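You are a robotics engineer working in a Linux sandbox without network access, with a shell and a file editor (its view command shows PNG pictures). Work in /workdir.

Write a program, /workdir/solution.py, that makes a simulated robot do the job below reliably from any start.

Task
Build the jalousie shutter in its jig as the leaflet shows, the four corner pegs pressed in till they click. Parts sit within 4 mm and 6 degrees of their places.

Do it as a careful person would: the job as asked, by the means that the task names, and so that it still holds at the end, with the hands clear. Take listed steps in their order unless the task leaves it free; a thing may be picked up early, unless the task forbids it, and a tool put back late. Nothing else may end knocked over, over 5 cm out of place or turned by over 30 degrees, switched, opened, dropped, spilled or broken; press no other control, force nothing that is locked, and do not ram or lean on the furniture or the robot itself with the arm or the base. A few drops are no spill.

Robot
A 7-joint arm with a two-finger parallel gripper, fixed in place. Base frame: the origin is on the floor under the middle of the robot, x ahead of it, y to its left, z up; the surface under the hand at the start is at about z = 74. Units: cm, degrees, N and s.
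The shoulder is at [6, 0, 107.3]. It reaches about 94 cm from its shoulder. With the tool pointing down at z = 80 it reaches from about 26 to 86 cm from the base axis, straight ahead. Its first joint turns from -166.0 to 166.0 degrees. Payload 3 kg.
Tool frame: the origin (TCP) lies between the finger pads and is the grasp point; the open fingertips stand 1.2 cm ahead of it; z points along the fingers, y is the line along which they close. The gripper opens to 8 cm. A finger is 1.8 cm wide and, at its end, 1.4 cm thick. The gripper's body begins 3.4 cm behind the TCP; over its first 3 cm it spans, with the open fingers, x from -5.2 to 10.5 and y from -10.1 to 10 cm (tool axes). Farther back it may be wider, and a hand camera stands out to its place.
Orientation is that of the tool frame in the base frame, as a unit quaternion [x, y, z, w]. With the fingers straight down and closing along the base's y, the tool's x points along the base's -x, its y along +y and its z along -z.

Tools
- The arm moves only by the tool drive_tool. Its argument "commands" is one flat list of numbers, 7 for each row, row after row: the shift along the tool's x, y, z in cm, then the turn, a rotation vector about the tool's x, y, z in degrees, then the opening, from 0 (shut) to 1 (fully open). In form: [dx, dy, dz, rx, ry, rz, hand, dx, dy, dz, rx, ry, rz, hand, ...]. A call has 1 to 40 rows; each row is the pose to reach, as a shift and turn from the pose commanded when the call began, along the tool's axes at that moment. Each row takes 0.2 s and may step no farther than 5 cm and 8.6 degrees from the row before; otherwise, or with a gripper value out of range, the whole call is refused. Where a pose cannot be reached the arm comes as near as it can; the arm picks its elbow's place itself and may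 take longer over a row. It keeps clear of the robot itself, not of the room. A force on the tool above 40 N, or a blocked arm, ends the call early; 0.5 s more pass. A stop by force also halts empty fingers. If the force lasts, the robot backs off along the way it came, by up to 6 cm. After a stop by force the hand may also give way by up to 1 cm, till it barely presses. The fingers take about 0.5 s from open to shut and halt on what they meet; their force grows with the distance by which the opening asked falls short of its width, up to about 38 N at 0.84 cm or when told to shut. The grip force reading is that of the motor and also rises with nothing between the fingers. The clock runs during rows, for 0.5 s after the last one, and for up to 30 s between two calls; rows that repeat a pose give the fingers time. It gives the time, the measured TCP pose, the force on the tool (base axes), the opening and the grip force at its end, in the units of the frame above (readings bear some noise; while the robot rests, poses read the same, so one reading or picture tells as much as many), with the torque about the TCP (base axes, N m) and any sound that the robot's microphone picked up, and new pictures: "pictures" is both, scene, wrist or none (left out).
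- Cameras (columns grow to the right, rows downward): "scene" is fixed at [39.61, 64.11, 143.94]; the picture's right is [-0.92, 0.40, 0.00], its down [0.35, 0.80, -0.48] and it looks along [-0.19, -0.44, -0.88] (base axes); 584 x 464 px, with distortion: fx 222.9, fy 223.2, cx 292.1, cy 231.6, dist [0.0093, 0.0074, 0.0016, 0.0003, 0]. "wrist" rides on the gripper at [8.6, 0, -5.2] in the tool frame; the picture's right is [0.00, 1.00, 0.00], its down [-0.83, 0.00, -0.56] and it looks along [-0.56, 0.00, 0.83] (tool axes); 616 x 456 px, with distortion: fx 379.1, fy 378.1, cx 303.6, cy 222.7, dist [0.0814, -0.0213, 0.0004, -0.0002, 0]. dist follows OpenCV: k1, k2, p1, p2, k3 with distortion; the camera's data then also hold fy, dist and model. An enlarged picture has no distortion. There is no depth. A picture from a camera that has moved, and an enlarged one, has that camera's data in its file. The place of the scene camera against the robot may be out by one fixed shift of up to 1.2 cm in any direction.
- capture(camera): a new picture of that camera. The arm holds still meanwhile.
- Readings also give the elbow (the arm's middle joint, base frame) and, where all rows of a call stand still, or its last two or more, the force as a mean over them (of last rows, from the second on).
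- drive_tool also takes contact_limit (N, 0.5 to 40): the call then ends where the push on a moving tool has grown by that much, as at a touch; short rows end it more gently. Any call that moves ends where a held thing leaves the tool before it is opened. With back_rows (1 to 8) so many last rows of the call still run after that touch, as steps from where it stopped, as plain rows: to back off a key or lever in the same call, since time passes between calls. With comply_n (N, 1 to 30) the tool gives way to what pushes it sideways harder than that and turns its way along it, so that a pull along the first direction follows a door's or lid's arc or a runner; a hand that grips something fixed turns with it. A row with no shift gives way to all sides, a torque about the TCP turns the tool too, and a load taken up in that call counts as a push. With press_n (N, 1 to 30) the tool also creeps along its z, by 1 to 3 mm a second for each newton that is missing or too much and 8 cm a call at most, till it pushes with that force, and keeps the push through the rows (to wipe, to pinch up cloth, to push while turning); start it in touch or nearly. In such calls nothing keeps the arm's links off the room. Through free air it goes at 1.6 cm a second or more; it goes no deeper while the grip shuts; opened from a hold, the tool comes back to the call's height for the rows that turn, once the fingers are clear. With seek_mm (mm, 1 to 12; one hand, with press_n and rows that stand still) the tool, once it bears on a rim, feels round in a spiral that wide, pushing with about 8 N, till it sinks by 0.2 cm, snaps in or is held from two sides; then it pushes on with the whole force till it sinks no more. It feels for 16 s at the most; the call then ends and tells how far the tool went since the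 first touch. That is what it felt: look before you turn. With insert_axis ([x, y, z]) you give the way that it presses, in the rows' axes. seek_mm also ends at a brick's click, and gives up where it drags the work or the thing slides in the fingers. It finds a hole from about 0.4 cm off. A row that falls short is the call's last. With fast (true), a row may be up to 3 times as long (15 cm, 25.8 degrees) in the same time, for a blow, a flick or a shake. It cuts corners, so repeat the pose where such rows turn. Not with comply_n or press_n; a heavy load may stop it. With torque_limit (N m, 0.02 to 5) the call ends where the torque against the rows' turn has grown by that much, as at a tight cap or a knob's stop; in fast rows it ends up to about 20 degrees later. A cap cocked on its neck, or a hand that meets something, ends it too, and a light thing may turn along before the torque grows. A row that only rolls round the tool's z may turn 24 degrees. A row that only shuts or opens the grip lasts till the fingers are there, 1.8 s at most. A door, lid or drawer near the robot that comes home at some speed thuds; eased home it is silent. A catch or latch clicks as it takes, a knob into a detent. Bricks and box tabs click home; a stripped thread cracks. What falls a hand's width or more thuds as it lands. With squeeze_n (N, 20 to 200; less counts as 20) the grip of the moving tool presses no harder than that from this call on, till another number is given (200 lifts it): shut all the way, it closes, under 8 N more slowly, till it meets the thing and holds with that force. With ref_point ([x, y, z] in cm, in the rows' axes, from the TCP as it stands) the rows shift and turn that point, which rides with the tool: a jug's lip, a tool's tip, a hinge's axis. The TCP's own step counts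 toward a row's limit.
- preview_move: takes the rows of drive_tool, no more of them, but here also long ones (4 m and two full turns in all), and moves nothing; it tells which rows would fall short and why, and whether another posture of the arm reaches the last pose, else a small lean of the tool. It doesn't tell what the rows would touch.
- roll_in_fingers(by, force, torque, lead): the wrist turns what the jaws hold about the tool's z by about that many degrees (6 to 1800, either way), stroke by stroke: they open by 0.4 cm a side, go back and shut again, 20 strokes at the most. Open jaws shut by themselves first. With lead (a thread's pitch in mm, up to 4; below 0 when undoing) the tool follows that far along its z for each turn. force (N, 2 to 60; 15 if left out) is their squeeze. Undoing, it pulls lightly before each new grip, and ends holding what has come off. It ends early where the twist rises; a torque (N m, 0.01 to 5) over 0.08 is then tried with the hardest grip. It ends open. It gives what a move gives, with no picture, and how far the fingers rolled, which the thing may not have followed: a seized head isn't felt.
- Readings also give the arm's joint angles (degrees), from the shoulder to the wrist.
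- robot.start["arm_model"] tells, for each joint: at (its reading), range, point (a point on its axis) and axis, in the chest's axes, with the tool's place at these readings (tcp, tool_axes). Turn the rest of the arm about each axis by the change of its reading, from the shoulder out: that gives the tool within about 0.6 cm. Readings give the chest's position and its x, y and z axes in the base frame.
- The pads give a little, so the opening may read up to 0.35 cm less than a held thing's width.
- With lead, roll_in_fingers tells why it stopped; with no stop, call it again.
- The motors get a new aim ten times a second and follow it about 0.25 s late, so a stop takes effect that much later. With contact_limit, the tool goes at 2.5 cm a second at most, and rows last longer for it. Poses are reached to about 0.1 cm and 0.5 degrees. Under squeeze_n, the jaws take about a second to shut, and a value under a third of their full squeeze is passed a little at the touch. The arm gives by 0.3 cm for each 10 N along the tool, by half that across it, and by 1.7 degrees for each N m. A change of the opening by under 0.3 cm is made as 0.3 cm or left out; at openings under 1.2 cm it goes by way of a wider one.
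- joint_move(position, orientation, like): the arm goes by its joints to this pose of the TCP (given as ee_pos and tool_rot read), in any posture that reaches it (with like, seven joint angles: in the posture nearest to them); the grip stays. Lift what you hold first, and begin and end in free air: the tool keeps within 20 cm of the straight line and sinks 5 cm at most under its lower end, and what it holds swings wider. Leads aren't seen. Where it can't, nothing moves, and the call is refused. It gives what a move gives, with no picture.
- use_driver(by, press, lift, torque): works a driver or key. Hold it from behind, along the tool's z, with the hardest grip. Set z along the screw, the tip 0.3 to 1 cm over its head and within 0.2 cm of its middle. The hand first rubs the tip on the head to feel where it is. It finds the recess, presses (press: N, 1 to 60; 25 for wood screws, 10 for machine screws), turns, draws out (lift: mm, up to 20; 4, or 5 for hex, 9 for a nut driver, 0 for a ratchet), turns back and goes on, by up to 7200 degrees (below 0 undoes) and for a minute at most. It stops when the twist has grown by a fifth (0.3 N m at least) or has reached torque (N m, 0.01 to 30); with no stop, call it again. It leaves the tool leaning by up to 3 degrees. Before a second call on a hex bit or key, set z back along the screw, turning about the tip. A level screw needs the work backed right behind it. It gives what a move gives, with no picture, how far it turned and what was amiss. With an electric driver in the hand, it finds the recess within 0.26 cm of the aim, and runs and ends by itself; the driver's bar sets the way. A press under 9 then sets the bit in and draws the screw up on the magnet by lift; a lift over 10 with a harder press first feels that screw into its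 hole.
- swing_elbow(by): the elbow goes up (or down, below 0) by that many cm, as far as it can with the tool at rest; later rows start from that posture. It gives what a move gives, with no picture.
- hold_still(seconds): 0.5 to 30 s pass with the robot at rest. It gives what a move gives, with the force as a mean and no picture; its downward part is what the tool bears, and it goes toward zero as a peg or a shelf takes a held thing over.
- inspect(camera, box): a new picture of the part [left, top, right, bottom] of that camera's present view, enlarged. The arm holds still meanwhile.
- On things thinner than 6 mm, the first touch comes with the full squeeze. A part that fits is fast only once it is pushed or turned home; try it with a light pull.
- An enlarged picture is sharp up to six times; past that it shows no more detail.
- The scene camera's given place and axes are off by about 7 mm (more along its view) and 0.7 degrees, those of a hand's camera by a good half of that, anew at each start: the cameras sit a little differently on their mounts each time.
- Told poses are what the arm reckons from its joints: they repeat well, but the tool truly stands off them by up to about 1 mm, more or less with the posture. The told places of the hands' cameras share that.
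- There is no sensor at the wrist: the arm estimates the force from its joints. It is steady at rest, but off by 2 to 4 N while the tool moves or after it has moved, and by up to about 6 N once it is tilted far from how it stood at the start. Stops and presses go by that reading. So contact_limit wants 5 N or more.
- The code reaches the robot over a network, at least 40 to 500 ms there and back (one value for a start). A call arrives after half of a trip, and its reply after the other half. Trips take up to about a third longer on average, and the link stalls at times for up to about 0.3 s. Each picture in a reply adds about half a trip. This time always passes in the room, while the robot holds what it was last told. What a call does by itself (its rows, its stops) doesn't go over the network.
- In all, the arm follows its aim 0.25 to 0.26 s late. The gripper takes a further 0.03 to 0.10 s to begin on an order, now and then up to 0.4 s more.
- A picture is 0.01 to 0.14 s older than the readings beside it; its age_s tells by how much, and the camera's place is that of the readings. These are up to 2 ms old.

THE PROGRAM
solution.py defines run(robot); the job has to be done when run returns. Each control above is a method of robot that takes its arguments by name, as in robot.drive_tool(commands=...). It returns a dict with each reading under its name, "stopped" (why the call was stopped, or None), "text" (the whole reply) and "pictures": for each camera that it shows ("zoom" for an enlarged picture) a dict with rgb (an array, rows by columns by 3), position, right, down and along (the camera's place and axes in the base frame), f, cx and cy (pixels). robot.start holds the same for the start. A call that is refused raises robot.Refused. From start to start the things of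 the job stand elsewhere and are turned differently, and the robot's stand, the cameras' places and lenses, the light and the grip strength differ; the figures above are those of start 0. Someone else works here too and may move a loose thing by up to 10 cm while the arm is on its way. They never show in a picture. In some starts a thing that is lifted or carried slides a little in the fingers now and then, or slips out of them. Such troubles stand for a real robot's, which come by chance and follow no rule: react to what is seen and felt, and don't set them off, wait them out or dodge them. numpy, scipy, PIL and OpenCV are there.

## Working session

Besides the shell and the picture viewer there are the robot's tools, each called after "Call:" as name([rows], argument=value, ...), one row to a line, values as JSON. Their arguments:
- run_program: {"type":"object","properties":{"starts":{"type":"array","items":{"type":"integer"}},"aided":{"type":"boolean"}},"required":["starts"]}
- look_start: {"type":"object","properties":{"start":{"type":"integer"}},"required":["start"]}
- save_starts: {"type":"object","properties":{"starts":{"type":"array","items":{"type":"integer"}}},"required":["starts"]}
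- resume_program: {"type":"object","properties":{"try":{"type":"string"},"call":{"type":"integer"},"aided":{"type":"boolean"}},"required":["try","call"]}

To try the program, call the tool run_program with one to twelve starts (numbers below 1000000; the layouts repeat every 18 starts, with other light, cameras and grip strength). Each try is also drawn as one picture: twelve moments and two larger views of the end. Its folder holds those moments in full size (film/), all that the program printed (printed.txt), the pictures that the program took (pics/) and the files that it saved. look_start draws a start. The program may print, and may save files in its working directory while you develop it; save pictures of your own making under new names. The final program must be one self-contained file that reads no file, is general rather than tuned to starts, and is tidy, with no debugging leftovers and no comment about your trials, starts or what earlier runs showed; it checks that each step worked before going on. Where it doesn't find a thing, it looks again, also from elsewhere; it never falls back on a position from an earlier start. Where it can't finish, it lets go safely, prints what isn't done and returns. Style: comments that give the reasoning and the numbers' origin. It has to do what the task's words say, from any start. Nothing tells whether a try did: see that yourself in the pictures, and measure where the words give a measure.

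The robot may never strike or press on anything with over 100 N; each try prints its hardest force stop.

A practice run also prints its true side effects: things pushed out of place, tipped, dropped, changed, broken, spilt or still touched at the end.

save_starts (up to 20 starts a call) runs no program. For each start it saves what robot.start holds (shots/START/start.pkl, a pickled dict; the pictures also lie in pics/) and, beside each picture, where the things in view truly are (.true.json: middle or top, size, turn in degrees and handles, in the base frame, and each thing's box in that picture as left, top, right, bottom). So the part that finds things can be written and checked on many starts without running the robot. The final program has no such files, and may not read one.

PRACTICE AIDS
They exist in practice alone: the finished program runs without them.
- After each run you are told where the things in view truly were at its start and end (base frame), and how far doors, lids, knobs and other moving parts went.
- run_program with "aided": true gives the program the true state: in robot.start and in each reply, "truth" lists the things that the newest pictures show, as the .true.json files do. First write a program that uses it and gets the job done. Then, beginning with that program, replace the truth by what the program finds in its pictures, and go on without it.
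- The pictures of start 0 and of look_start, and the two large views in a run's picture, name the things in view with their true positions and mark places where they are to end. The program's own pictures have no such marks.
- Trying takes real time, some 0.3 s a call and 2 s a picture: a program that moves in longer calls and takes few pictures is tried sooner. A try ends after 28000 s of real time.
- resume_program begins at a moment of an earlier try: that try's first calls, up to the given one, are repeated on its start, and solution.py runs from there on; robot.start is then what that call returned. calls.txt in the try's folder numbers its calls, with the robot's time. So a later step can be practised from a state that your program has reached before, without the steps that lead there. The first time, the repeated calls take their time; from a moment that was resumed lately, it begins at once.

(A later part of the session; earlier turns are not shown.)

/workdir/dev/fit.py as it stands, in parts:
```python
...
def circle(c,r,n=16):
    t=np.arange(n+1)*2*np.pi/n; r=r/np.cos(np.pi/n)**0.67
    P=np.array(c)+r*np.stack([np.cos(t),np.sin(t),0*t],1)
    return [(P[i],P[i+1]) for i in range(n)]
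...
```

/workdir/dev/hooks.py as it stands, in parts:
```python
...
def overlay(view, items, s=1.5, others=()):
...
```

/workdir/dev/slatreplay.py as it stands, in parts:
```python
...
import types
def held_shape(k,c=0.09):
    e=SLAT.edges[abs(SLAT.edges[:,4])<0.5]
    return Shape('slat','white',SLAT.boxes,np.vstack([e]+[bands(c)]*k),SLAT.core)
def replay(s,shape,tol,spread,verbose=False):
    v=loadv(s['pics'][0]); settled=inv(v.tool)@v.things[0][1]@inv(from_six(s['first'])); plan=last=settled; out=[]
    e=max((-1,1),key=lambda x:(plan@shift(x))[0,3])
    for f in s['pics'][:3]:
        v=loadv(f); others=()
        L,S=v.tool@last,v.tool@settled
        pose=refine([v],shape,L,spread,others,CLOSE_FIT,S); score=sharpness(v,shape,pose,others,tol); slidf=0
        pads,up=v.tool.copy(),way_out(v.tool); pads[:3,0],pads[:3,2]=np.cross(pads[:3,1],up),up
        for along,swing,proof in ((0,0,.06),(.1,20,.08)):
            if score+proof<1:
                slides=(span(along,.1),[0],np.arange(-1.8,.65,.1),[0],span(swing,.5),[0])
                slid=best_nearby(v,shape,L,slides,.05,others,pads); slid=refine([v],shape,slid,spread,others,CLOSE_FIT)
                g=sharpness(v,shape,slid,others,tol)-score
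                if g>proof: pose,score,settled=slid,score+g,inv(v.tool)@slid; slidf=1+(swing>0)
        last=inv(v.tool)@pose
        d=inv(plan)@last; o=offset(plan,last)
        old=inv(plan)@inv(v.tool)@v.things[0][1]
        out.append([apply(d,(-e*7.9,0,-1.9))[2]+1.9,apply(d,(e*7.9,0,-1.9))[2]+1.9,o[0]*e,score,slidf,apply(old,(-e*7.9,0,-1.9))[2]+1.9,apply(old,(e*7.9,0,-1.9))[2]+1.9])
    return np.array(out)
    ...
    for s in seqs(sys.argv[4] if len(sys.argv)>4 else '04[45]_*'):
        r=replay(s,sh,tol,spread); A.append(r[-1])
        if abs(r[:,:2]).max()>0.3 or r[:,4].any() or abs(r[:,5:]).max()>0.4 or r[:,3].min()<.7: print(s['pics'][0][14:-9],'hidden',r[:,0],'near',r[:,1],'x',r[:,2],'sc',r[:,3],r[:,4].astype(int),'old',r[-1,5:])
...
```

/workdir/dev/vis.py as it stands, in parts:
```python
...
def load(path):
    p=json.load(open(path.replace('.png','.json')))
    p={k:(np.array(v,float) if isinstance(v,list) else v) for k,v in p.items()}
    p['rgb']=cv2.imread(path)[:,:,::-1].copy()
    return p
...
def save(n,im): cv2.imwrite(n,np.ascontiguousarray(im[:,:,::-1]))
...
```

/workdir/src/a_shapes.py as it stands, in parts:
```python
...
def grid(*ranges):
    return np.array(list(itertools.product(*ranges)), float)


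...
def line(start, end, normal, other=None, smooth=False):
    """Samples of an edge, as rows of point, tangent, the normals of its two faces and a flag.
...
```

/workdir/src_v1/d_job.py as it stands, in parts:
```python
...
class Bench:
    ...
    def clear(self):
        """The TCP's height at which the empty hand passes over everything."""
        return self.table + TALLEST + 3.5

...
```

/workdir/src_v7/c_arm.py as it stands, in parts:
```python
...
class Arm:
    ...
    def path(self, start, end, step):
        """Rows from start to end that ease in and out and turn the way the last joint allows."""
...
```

View /workdir/v/a.png

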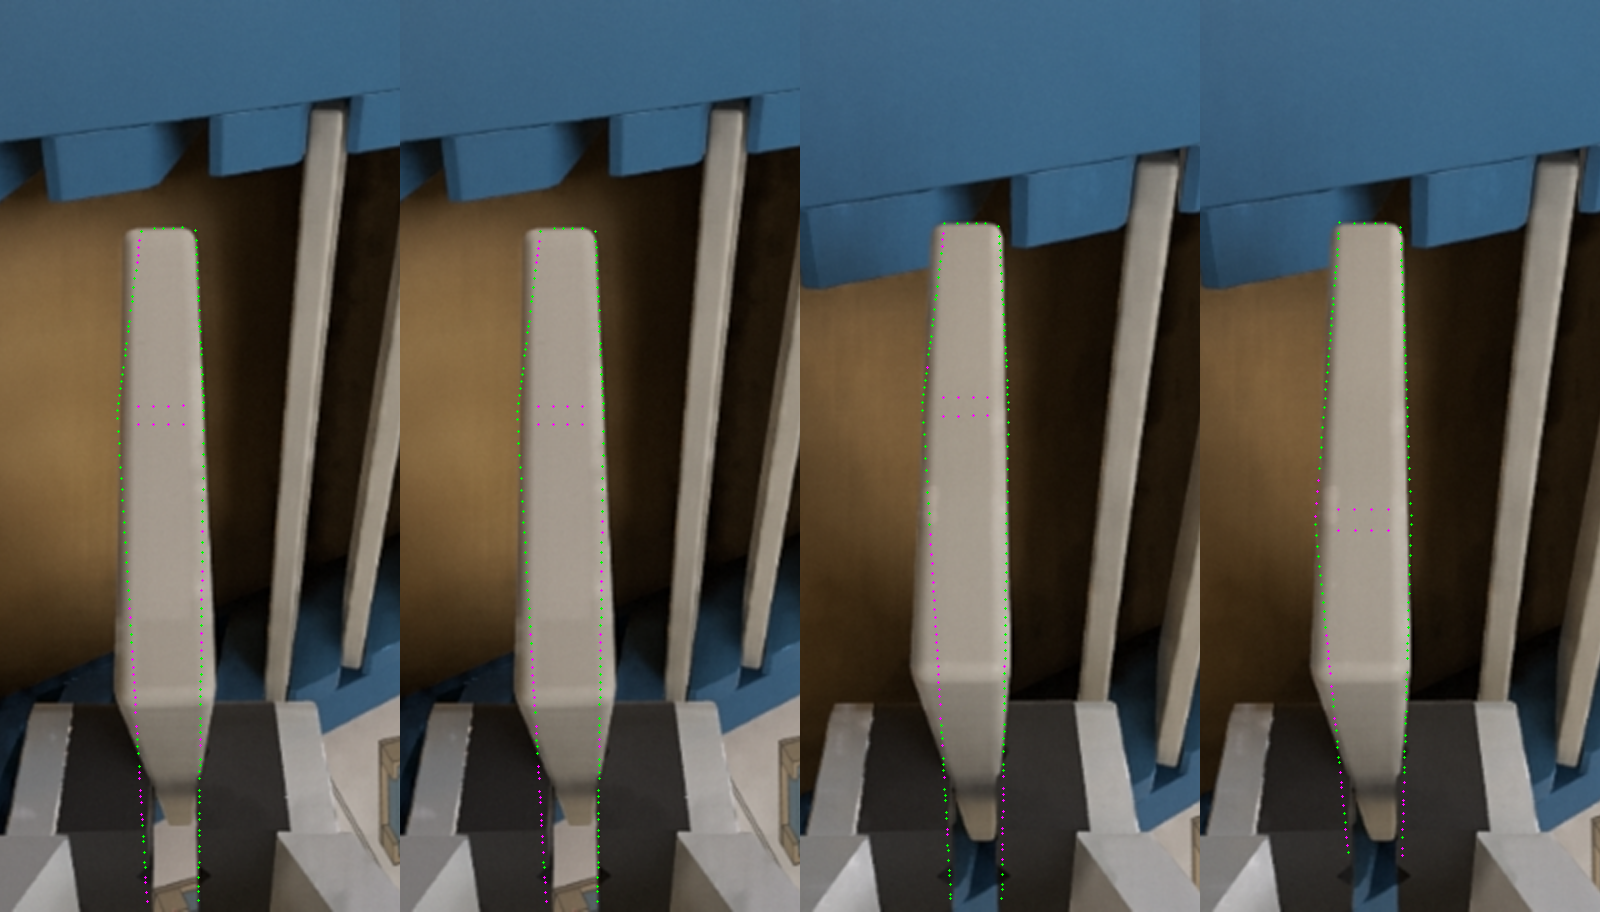

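```bash
cd /workdir/dev && python3 - <<'E'
import re
s=open('slatreplay.py').read()
s=s.replace("(.1,20,.08)","(.2,35,.08)").replace("out.append([apply","ims.append((v,pose)); out.append([apply").replace("def held_shape","ims=[]\ndef held_shape")
s=s.replace("r=replay(s,sh,tol,spread); A.append(r[-1])","ims.clear(); r=replay(s,sh,tol,spread); A.append(r[-1])\n        if abs(r[:,:2]).max()>0.45 or r[:,3].min()<.8: keep+=[lab(overlay(v,[(sh,p)],1.5)[:,340:590],v.name[14:-9]) for v,p in ims]")
s=s.replace("A=[]\n","A=[]; keep=[]\n    def lab(im,t): im=im.copy(); cv2.putText(im,t,(4,14),0,0.5,(255,255,0),1); return im\n")
s+="    import vis; vis.save('/workdir/v/a.png',vis.grid(keep[:18],9))\n"
open('slatreplay.py','w').write(s)
E
(time python3 slatreplay.py 5 0.05 "(0.05,0.1,0.15,0.3,1.0,0.3)" '04[345]_*') 2>&1
```

```text
043_start12/o064 hidden [0.29 0.33 0.33] near [0.19 0.18 0.19] x [0.   0.01 0.01] sc [1.   0.99 1.  ] [1 0 0] old [0.11 0.21]
043_start12/o082 hidden [ 0.04 -0.59 -0.54] near [-0.03 -0.06 -0.05] x [0.02 0.07 0.08] sc [1.   0.97 1.  ] [0 2 0] old [-0.48 -0.6 ]
043_start12/o118 hidden [0.01 0.03 0.03] near [-0.11 -0.08 -0.07] x [0.01 0.02 0.03] sc [0.97 0.97 0.99] [1 0 0] old [0.01 0.02]
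043_start13/o106 hidden [ 0.09 -0.59 -0.58] near [0.05 0.29 0.3 ] x [-0.    0.08  0.09] sc [0.97 0.93 0.94] [0 2 0] old [-0.23 -0.2 ]
043_start13/o115 hidden [ 0.1  -0.44 -0.43] near [0.05 0.29 0.3 ] x [-0.01  0.07  0.08] sc [0.97 0.96 0.94] [0 2 0] old [-0.01  0.04]
043_start14/o078 hidden [-0.14 -0.06 -0.09] near [-0.13 -0.09 -0.11] x [0.02 0.04 0.04] sc [1. 1. 1.] [1 0 0] old [-0.02 -0.02]
043_start14/o087 hidden [-0.45 -0.49 -0.49] near [-0.29 -0.31 -0.31] x [0.01 0.   0.  ] sc [0.91 1.   0.99] [1 0 0] old [-0.03 -0.02]
043_start14/o096 hidden [0.05 0.16 0.18] near [0.15 0.08 0.08] x [0.04 0.04 0.05] sc [0.97 1.   1.  ] [1 0 0] old [0.04 0.09]
043_start14/o105 hidden [-0.07 -0.03 -0.03] near [-0.1  -0.08 -0.07] x [0.01 0.02 0.03] sc [1. 1. 1.] [1 0 0] old [ 0.01 -0.02]
043_start15/o114 hidden [0.05 0.07 0.06] near [-0.03 -0.02 -0.01] x [-0.24 -0.24 -0.24] sc [0.91 0.98 0.99] [2 0 0] old [-0.    0.03]
043_start15/o135 hidden [-0.01 -0.64 -0.65] near [-0.04  0.19  0.19] x [0.01 0.13 0.13] sc [0.69 0.87 0.97] [0 2 0] old [-0.    0.03]
043_start16/o062 hidden [0.13 0.21 0.19] near [-0.13 -0.1  -0.11] x [-0.01  0.01  0.  ] sc [1. 1. 1.] [1 0 0] old [0.05 0.11]
043_start16/o089 hidden [0.27 0.43 0.38] near [-0.07 -0.06 -0.07] x [0.08 0.06 0.05] sc [1.   0.97 1.  ] [2 0 0] old [0.07 0.02]
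044_start17/o080 hidden [-0.07 -0.26 -0.21] near [ 0.01 -0.17 -0.14] x [0.03 0.06 0.08] sc [0.96 0.86 0.82] [0 1 0] old [-0.46 -0.28]
044_start17/o100 hidden [-0.07  0.07  0.05] near [-0.35 -0.38 -0.39] x [-0.06 -0.08 -0.09] sc [0.92 0.97 0.87] [1 0 0] old [ 0.05 -0.12]
044_start17/o109 hidden [-0.06 -0.01 -0.43] near [ 0.   -0.01  0.13] x [0.02 0.01 0.08] sc [0.94 1.   0.96] [0 0 2] old [-0.02  0.  ]
044_start18/o046 hidden [0.2  0.22 0.24] near [0.25 0.24 0.26] x [0.02 0.04 0.04] sc [0.98 0.99 1.  ] [1 0 0] old [0.11 0.28]
044_start20/o063 hidden [0.22 0.22 0.27] near [0.12 0.14 0.13] x [-0.02 -0.01 -0.02] sc [0.99 1.   1.  ] [1 0 0] old [0.05 0.19]
044_start22/o107 hidden [ 0.11 -5.51 -5.06] near [0.07 1.91 1.75] x [0.01 0.68 0.57] sc [1.  0.9 1. ] [0 2 2] old [-0.01  0.02]
044_start22/o131 hidden [-1.69 -1.66 -1.69] near [0.4 0.4 0.4] x [-0.11 -0.11 -0.12] sc [1.   0.95 1.  ] [2 0 0] old [0.01 0.1 ]
044_start30/o051 hidden [-0.08 -0.03 -0.09] near [-0.06 -0.06 -0.09] x [0.03 0.04 0.03] sc [1.   0.92 0.92] [1 0 0] old [-0.03 -0.19]
044_start30/o105 hidden [-0.04 -0.03 -0.05] near [-0.08 -0.08 -0.1 ] x [0.02 0.03 0.02] sc [1.   0.99 1.  ] [1 0 0] old [-0.02 -0.15]
045_start103/o106 hidden [0.08 0.08 0.12] near [0.09 0.05 0.06] x [ 0.01 -0.02 -0.01] sc [0.92 0.97 1.  ] [0 0 0] old [ 0.53 -0.43]
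045_start103/o115 hidden [0.03 0.   0.01] near [-0.03 -0.07 -0.06] x [0.01 0.01 0.01] sc [0.99 0.99 1.  ] [0 0 0] old [ 0.45 -0.39]
045_start106/o051 hidden [ 0.02 -0.23 -0.23] near [0.27 0.26 0.26] x [0.05 0.06 0.06] sc [1.   0.98 0.97] [1 0 0] old [-0.06  0.06]
045_start109/o078 hidden [ 0.07 -0.65 -0.65] near [0.02 0.16 0.16] x [-0.    0.07  0.07] sc [1.   1.   0.99] [0 2 0] old [-0.39 -0.29]
045_start109/o114 hidden [ 0.07 -0.04 -0.1 ] near [-0.   -0.08  0.16] x [-0.01  0.02  0.04] sc [0.99 0.9  0.99] [0 0 1] old [-0.01 -0.09]
045_start109/o142 hidden [-0.13 -0.05 -0.04] near [-0.19 -0.26 -0.25] x [-0.01 -0.01 -0.01] sc [0.96 0.94 0.96] [0 0 0] old [-0.   -0.87]
165 median [0.03 0.01 0.01 0.99 0.   0.01 0.04] mad [0.07 0.05 0.02 0.01 0.   0.03 0.08]

real	0m55.816s
user	1m18.091s
sys	0m2.214s
```

View /workdir/v/a.png

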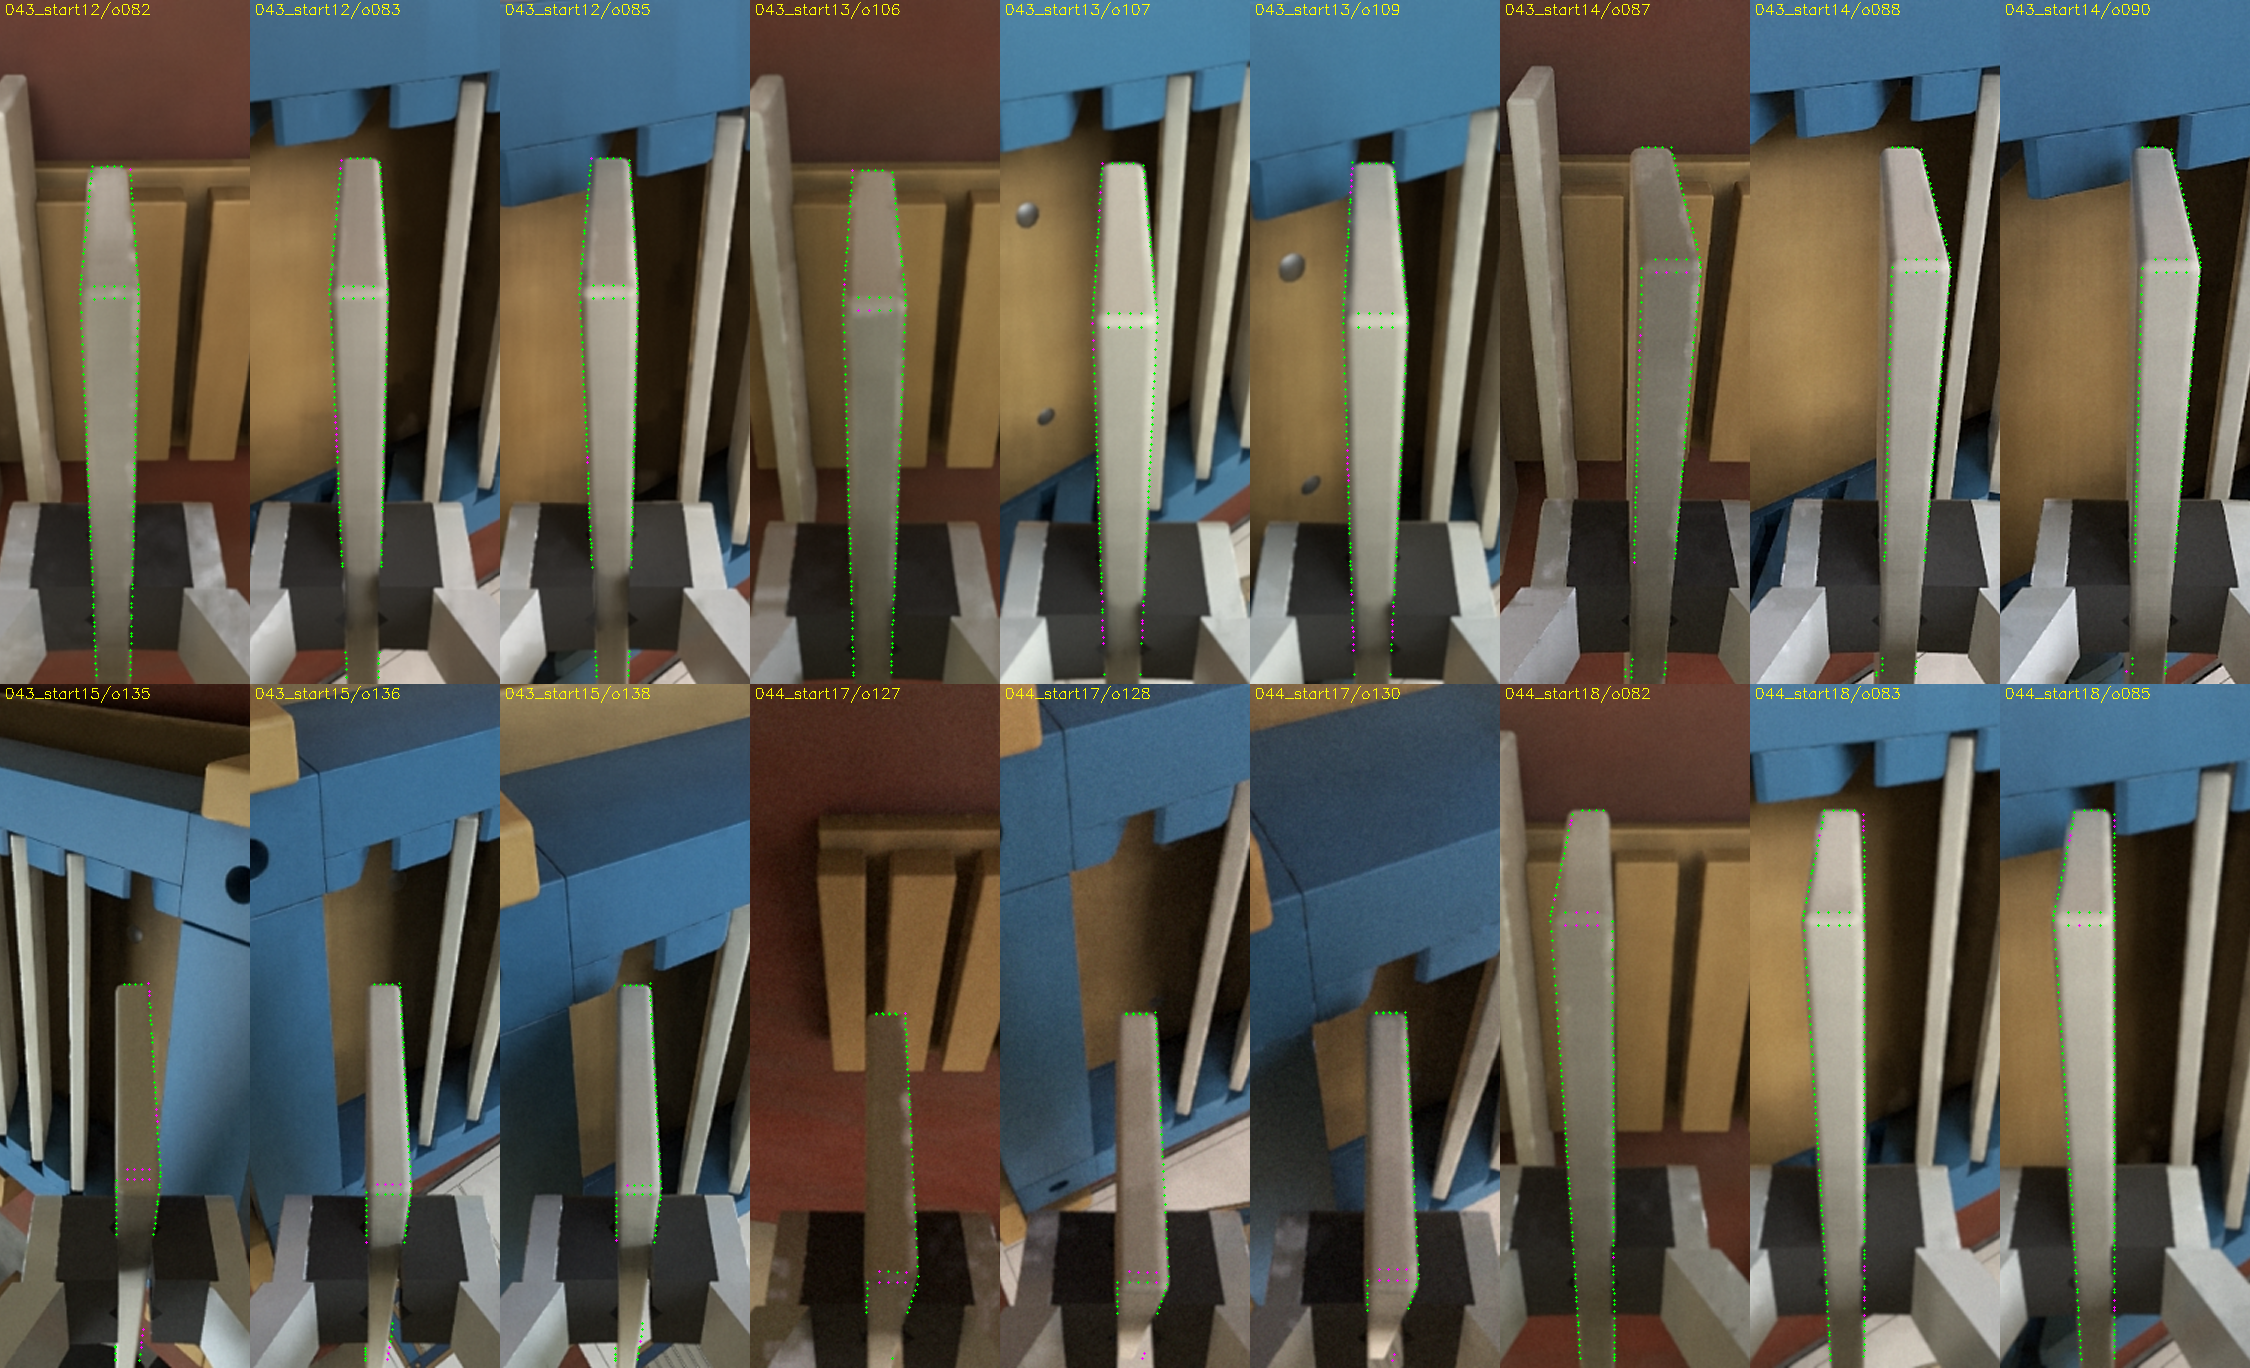

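```bash
cd /workdir/dev && python3 slatreplay.py 5 0.03 "(0.05,0.1,0.15,0.3,1.0,0.3)" '04[345]_*' 2>&1
```

```text
043_start12/o064 hidden [0.29 0.33 0.33] near [0.19 0.18 0.19] x [0.   0.01 0.01] sc [1.   0.99 1.  ] [1 0 0] old [0.11 0.21]
043_start12/o082 hidden [ 0.04 -0.59 -0.54] near [-0.03 -0.06 -0.05] x [0.02 0.07 0.08] sc [1.   0.95 0.98] [0 2 0] old [-0.48 -0.6 ]
043_start12/o118 hidden [0.01 0.03 0.03] near [-0.11 -0.08 -0.07] x [0.01 0.02 0.03] sc [0.97 0.95 0.91] [1 0 0] old [0.01 0.02]
043_start13/o106 hidden [ 0.09 -0.59 -0.58] near [0.05 0.29 0.3 ] x [-0.    0.08  0.09] sc [0.94 0.91 0.89] [0 2 0] old [-0.23 -0.2 ]
043_start13/o115 hidden [ 0.1  -0.44 -0.43] near [0.05 0.29 0.3 ] x [-0.01  0.07  0.08] sc [0.96 0.88 0.9 ] [0 2 0] old [-0.01  0.04]
043_start14/o078 hidden [-0.14 -0.06 -0.09] near [-0.13 -0.09 -0.11] x [0.02 0.04 0.04] sc [0.97 0.99 0.97] [1 0 0] old [-0.02 -0.02]
043_start14/o087 hidden [-0.45 -0.49 -0.49] near [-0.29 -0.31 -0.31] x [0.01 0.   0.  ] sc [0.89 1.   0.99] [1 0 0] old [-0.03 -0.02]
043_start14/o096 hidden [-0.54 -0.42 -0.43] near [-0.03 -0.2  -0.21] x [-0.06 -0.07 -0.08] sc [0.96 0.99 1.  ] [2 0 0] old [0.04 0.09]
043_start14/o105 hidden [-0.07 -0.03 -0.03] near [-0.1  -0.08 -0.07] x [0.01 0.02 0.03] sc [0.95 0.98 0.99] [1 0 0] old [ 0.01 -0.02]
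043_start15/o114 hidden [0.05 0.07 0.06] near [-0.03 -0.02 -0.01] x [-0.24 -0.24 -0.24] sc [0.89 0.95 0.95] [2 0 0] old [-0.    0.03]
043_start15/o135 hidden [-0.01 -0.64 -0.65] near [-0.04  0.19  0.19] x [0.01 0.13 0.13] sc [0.67 0.82 0.94] [0 2 0] old [-0.    0.03]
043_start16/o062 hidden [0.51 0.54 0.51] near [0.04 0.06 0.05] x [0.07 0.08 0.08] sc [1.   0.99 1.  ] [2 0 0] old [0.05 0.11]
043_start16/o089 hidden [0.27 0.43 0.38] near [-0.07 -0.06 -0.07] x [0.08 0.06 0.05] sc [0.94 0.97 1.  ] [2 0 0] old [0.07 0.02]
043_start16/o098 hidden [0.11 0.12 0.11] near [0.05 0.1  0.1 ] x [-0.01  0.01  0.01] sc [1.   0.98 0.96] [2 0 0] old [0.07 0.17]
043_start16/o116 hidden [0.17 0.19 0.16] near [0.09 0.12 0.1 ] x [0.   0.02 0.01] sc [1. 1. 1.] [1 0 0] old [0.08 0.15]
044_start15/o073 hidden [0.19 0.24 0.24] near [0.11 0.12 0.11] x [0.01 0.02 0.02] sc [0.87 0.92 0.86] [1 0 0] old [0.08 0.15]
044_start17/o080 hidden [-0.07 -0.26 -0.21] near [ 0.01 -0.17 -0.14] x [0.03 0.06 0.08] sc [0.94 0.85 0.78] [0 1 0] old [-0.46 -0.28]
044_start17/o100 hidden [-0.07  0.07  0.05] near [-0.35 -0.38 -0.39] x [-0.06 -0.08 -0.09] sc [0.92 0.91 0.84] [1 0 0] old [ 0.05 -0.12]
044_start18/o046 hidden [0.2  0.22 0.24] near [0.25 0.24 0.26] x [0.02 0.04 0.04] sc [0.97 0.89 0.96] [1 0 0] old [0.11 0.28]
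044_start20/o063 hidden [0.22 0.22 0.27] near [0.12 0.14 0.13] x [-0.02 -0.01 -0.02] sc [0.98 0.93 0.95] [1 0 0] old [0.05 0.19]
044_start22/o107 hidden [ 0.11 -5.51 -5.06] near [0.07 1.91 1.75] x [0.01 0.68 0.57] sc [1.   0.88 0.97] [0 2 2] old [-0.01  0.02]
044_start22/o131 hidden [-1.69 -1.66 -1.69] near [0.4 0.4 0.4] x [-0.11 -0.11 -0.12] sc [1.   0.95 0.97] [2 0 0] old [0.01 0.1 ]
044_start30/o051 hidden [-0.08 -0.03 -0.09] near [-0.06 -0.06 -0.09] x [0.03 0.04 0.03] sc [0.97 0.91 0.92] [1 0 0] old [-0.03 -0.19]
044_start30/o105 hidden [-0.04 -0.03 -0.05] near [-0.08 -0.08 -0.1 ] x [0.02 0.03 0.02] sc [0.95 0.97 1.  ] [1 0 0] old [-0.02 -0.15]
045_start103/o106 hidden [0.08 0.08 0.12] near [0.09 0.05 0.06] x [ 0.01 -0.02 -0.01] sc [0.9  0.89 0.92] [0 0 0] old [ 0.53 -0.43]
045_start103/o115 hidden [0.03 0.   0.01] near [-0.03 -0.07 -0.06] x [0.01 0.01 0.01] sc [0.96 0.92 0.93] [0 0 0] old [ 0.45 -0.39]
045_start106/o051 hidden [ 0.02 -0.59 -0.59] near [0.27 0.15 0.16] x [0.05 0.01 0.01] sc [0.99 0.98 0.99] [1 2 0] old [-0.06  0.06]
045_start109/o078 hidden [ 0.07 -0.65 -0.65] near [0.02 0.16 0.16] x [-0.    0.07  0.07] sc [1.   0.96 0.95] [0 2 0] old [-0.39 -0.29]
045_start109/o142 hidden [-0.13 -0.56 -0.61] near [-0.19 -0.53 -0.56] x [-0.01 -0.11 -0.12] sc [0.95 0.98 0.98] [0 2 0] old [-0.   -0.87]
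045_start114/o114 hidden [ 0.09  0.11 -0.18] near [ 0.01  0.   -0.13] x [-0.01 -0.01 -0.1 ] sc [0.99 0.85 0.97] [0 0 2] old [0.03 0.09]
165 median [0.03 0.01 0.01 0.96 0.   0.01 0.04] mad [0.08 0.05 0.02 0.04 0.   0.03 0.08]
```

```bash
cd /workdir/dev && cat > /tmp/sc.py <<'E'
import numpy as np,cv2,sys
sys.path.insert(0,'/workdir/dev'); import vis
R=np.load('/tmp/band.npy'); ok=(abs(R[:,0]-R[:,1]-1.3)<2)&(R[:,3]>2.5); R=R[ok]
top=(R[:,0]+R[:,1])/2; bot=R[:,2]
im=np.full((600,1000,3),255,np.uint8); S=30
P=lambda a,b:(int(500+S*a),int(300-S*b))
for sl,c in ((.77,(255,0,0)),(.43,(0,160,0)),(-.2,(0,0,255))): cv2.line(im,P(-15,-15*sl),P(15,15*sl),c,1)
for a in range(-15,16,5): cv2.putText(im,str(a),P(a,-9.5),0,.5,(0,0,0))
for k in np.unique(R[:,-1]):
    g=R[:,-1]==k; c=tuple(int(x) for x in np.random.default_rng(int(k)).integers(0,200,3))
    for a,b in zip(top[g],bot[g]): cv2.circle(im,P(a,b),4,c,-1)
vis.save('/workdir/v/a.png',im); print(len(R),np.cov(top,bot))
E
python3 /tmp/sc.py
```

```text
125 [[10.32460081  3.12455444]
 [ 3.12455444  3.84094355]]
```

View /workdir/v/a.png

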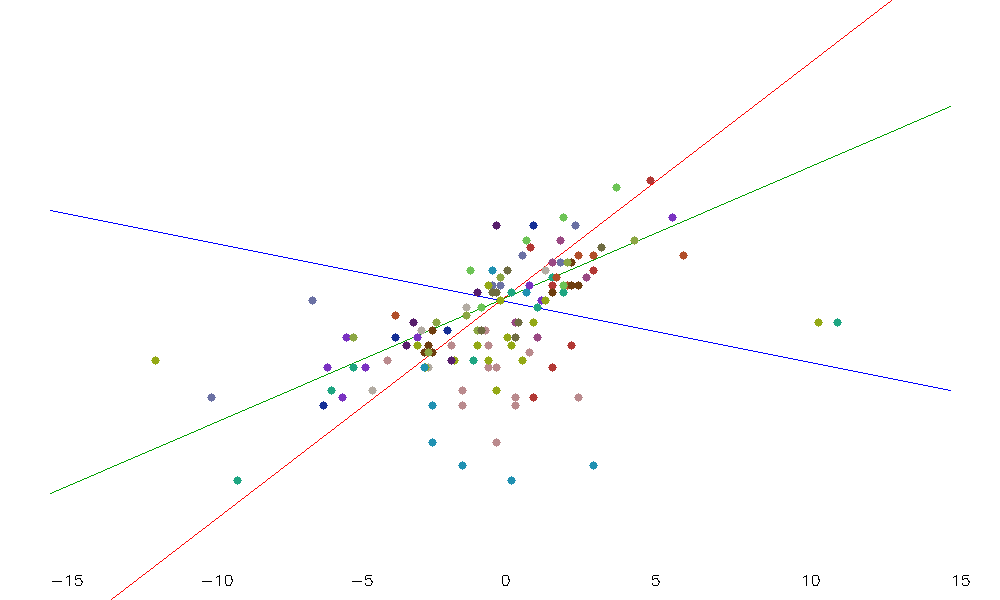

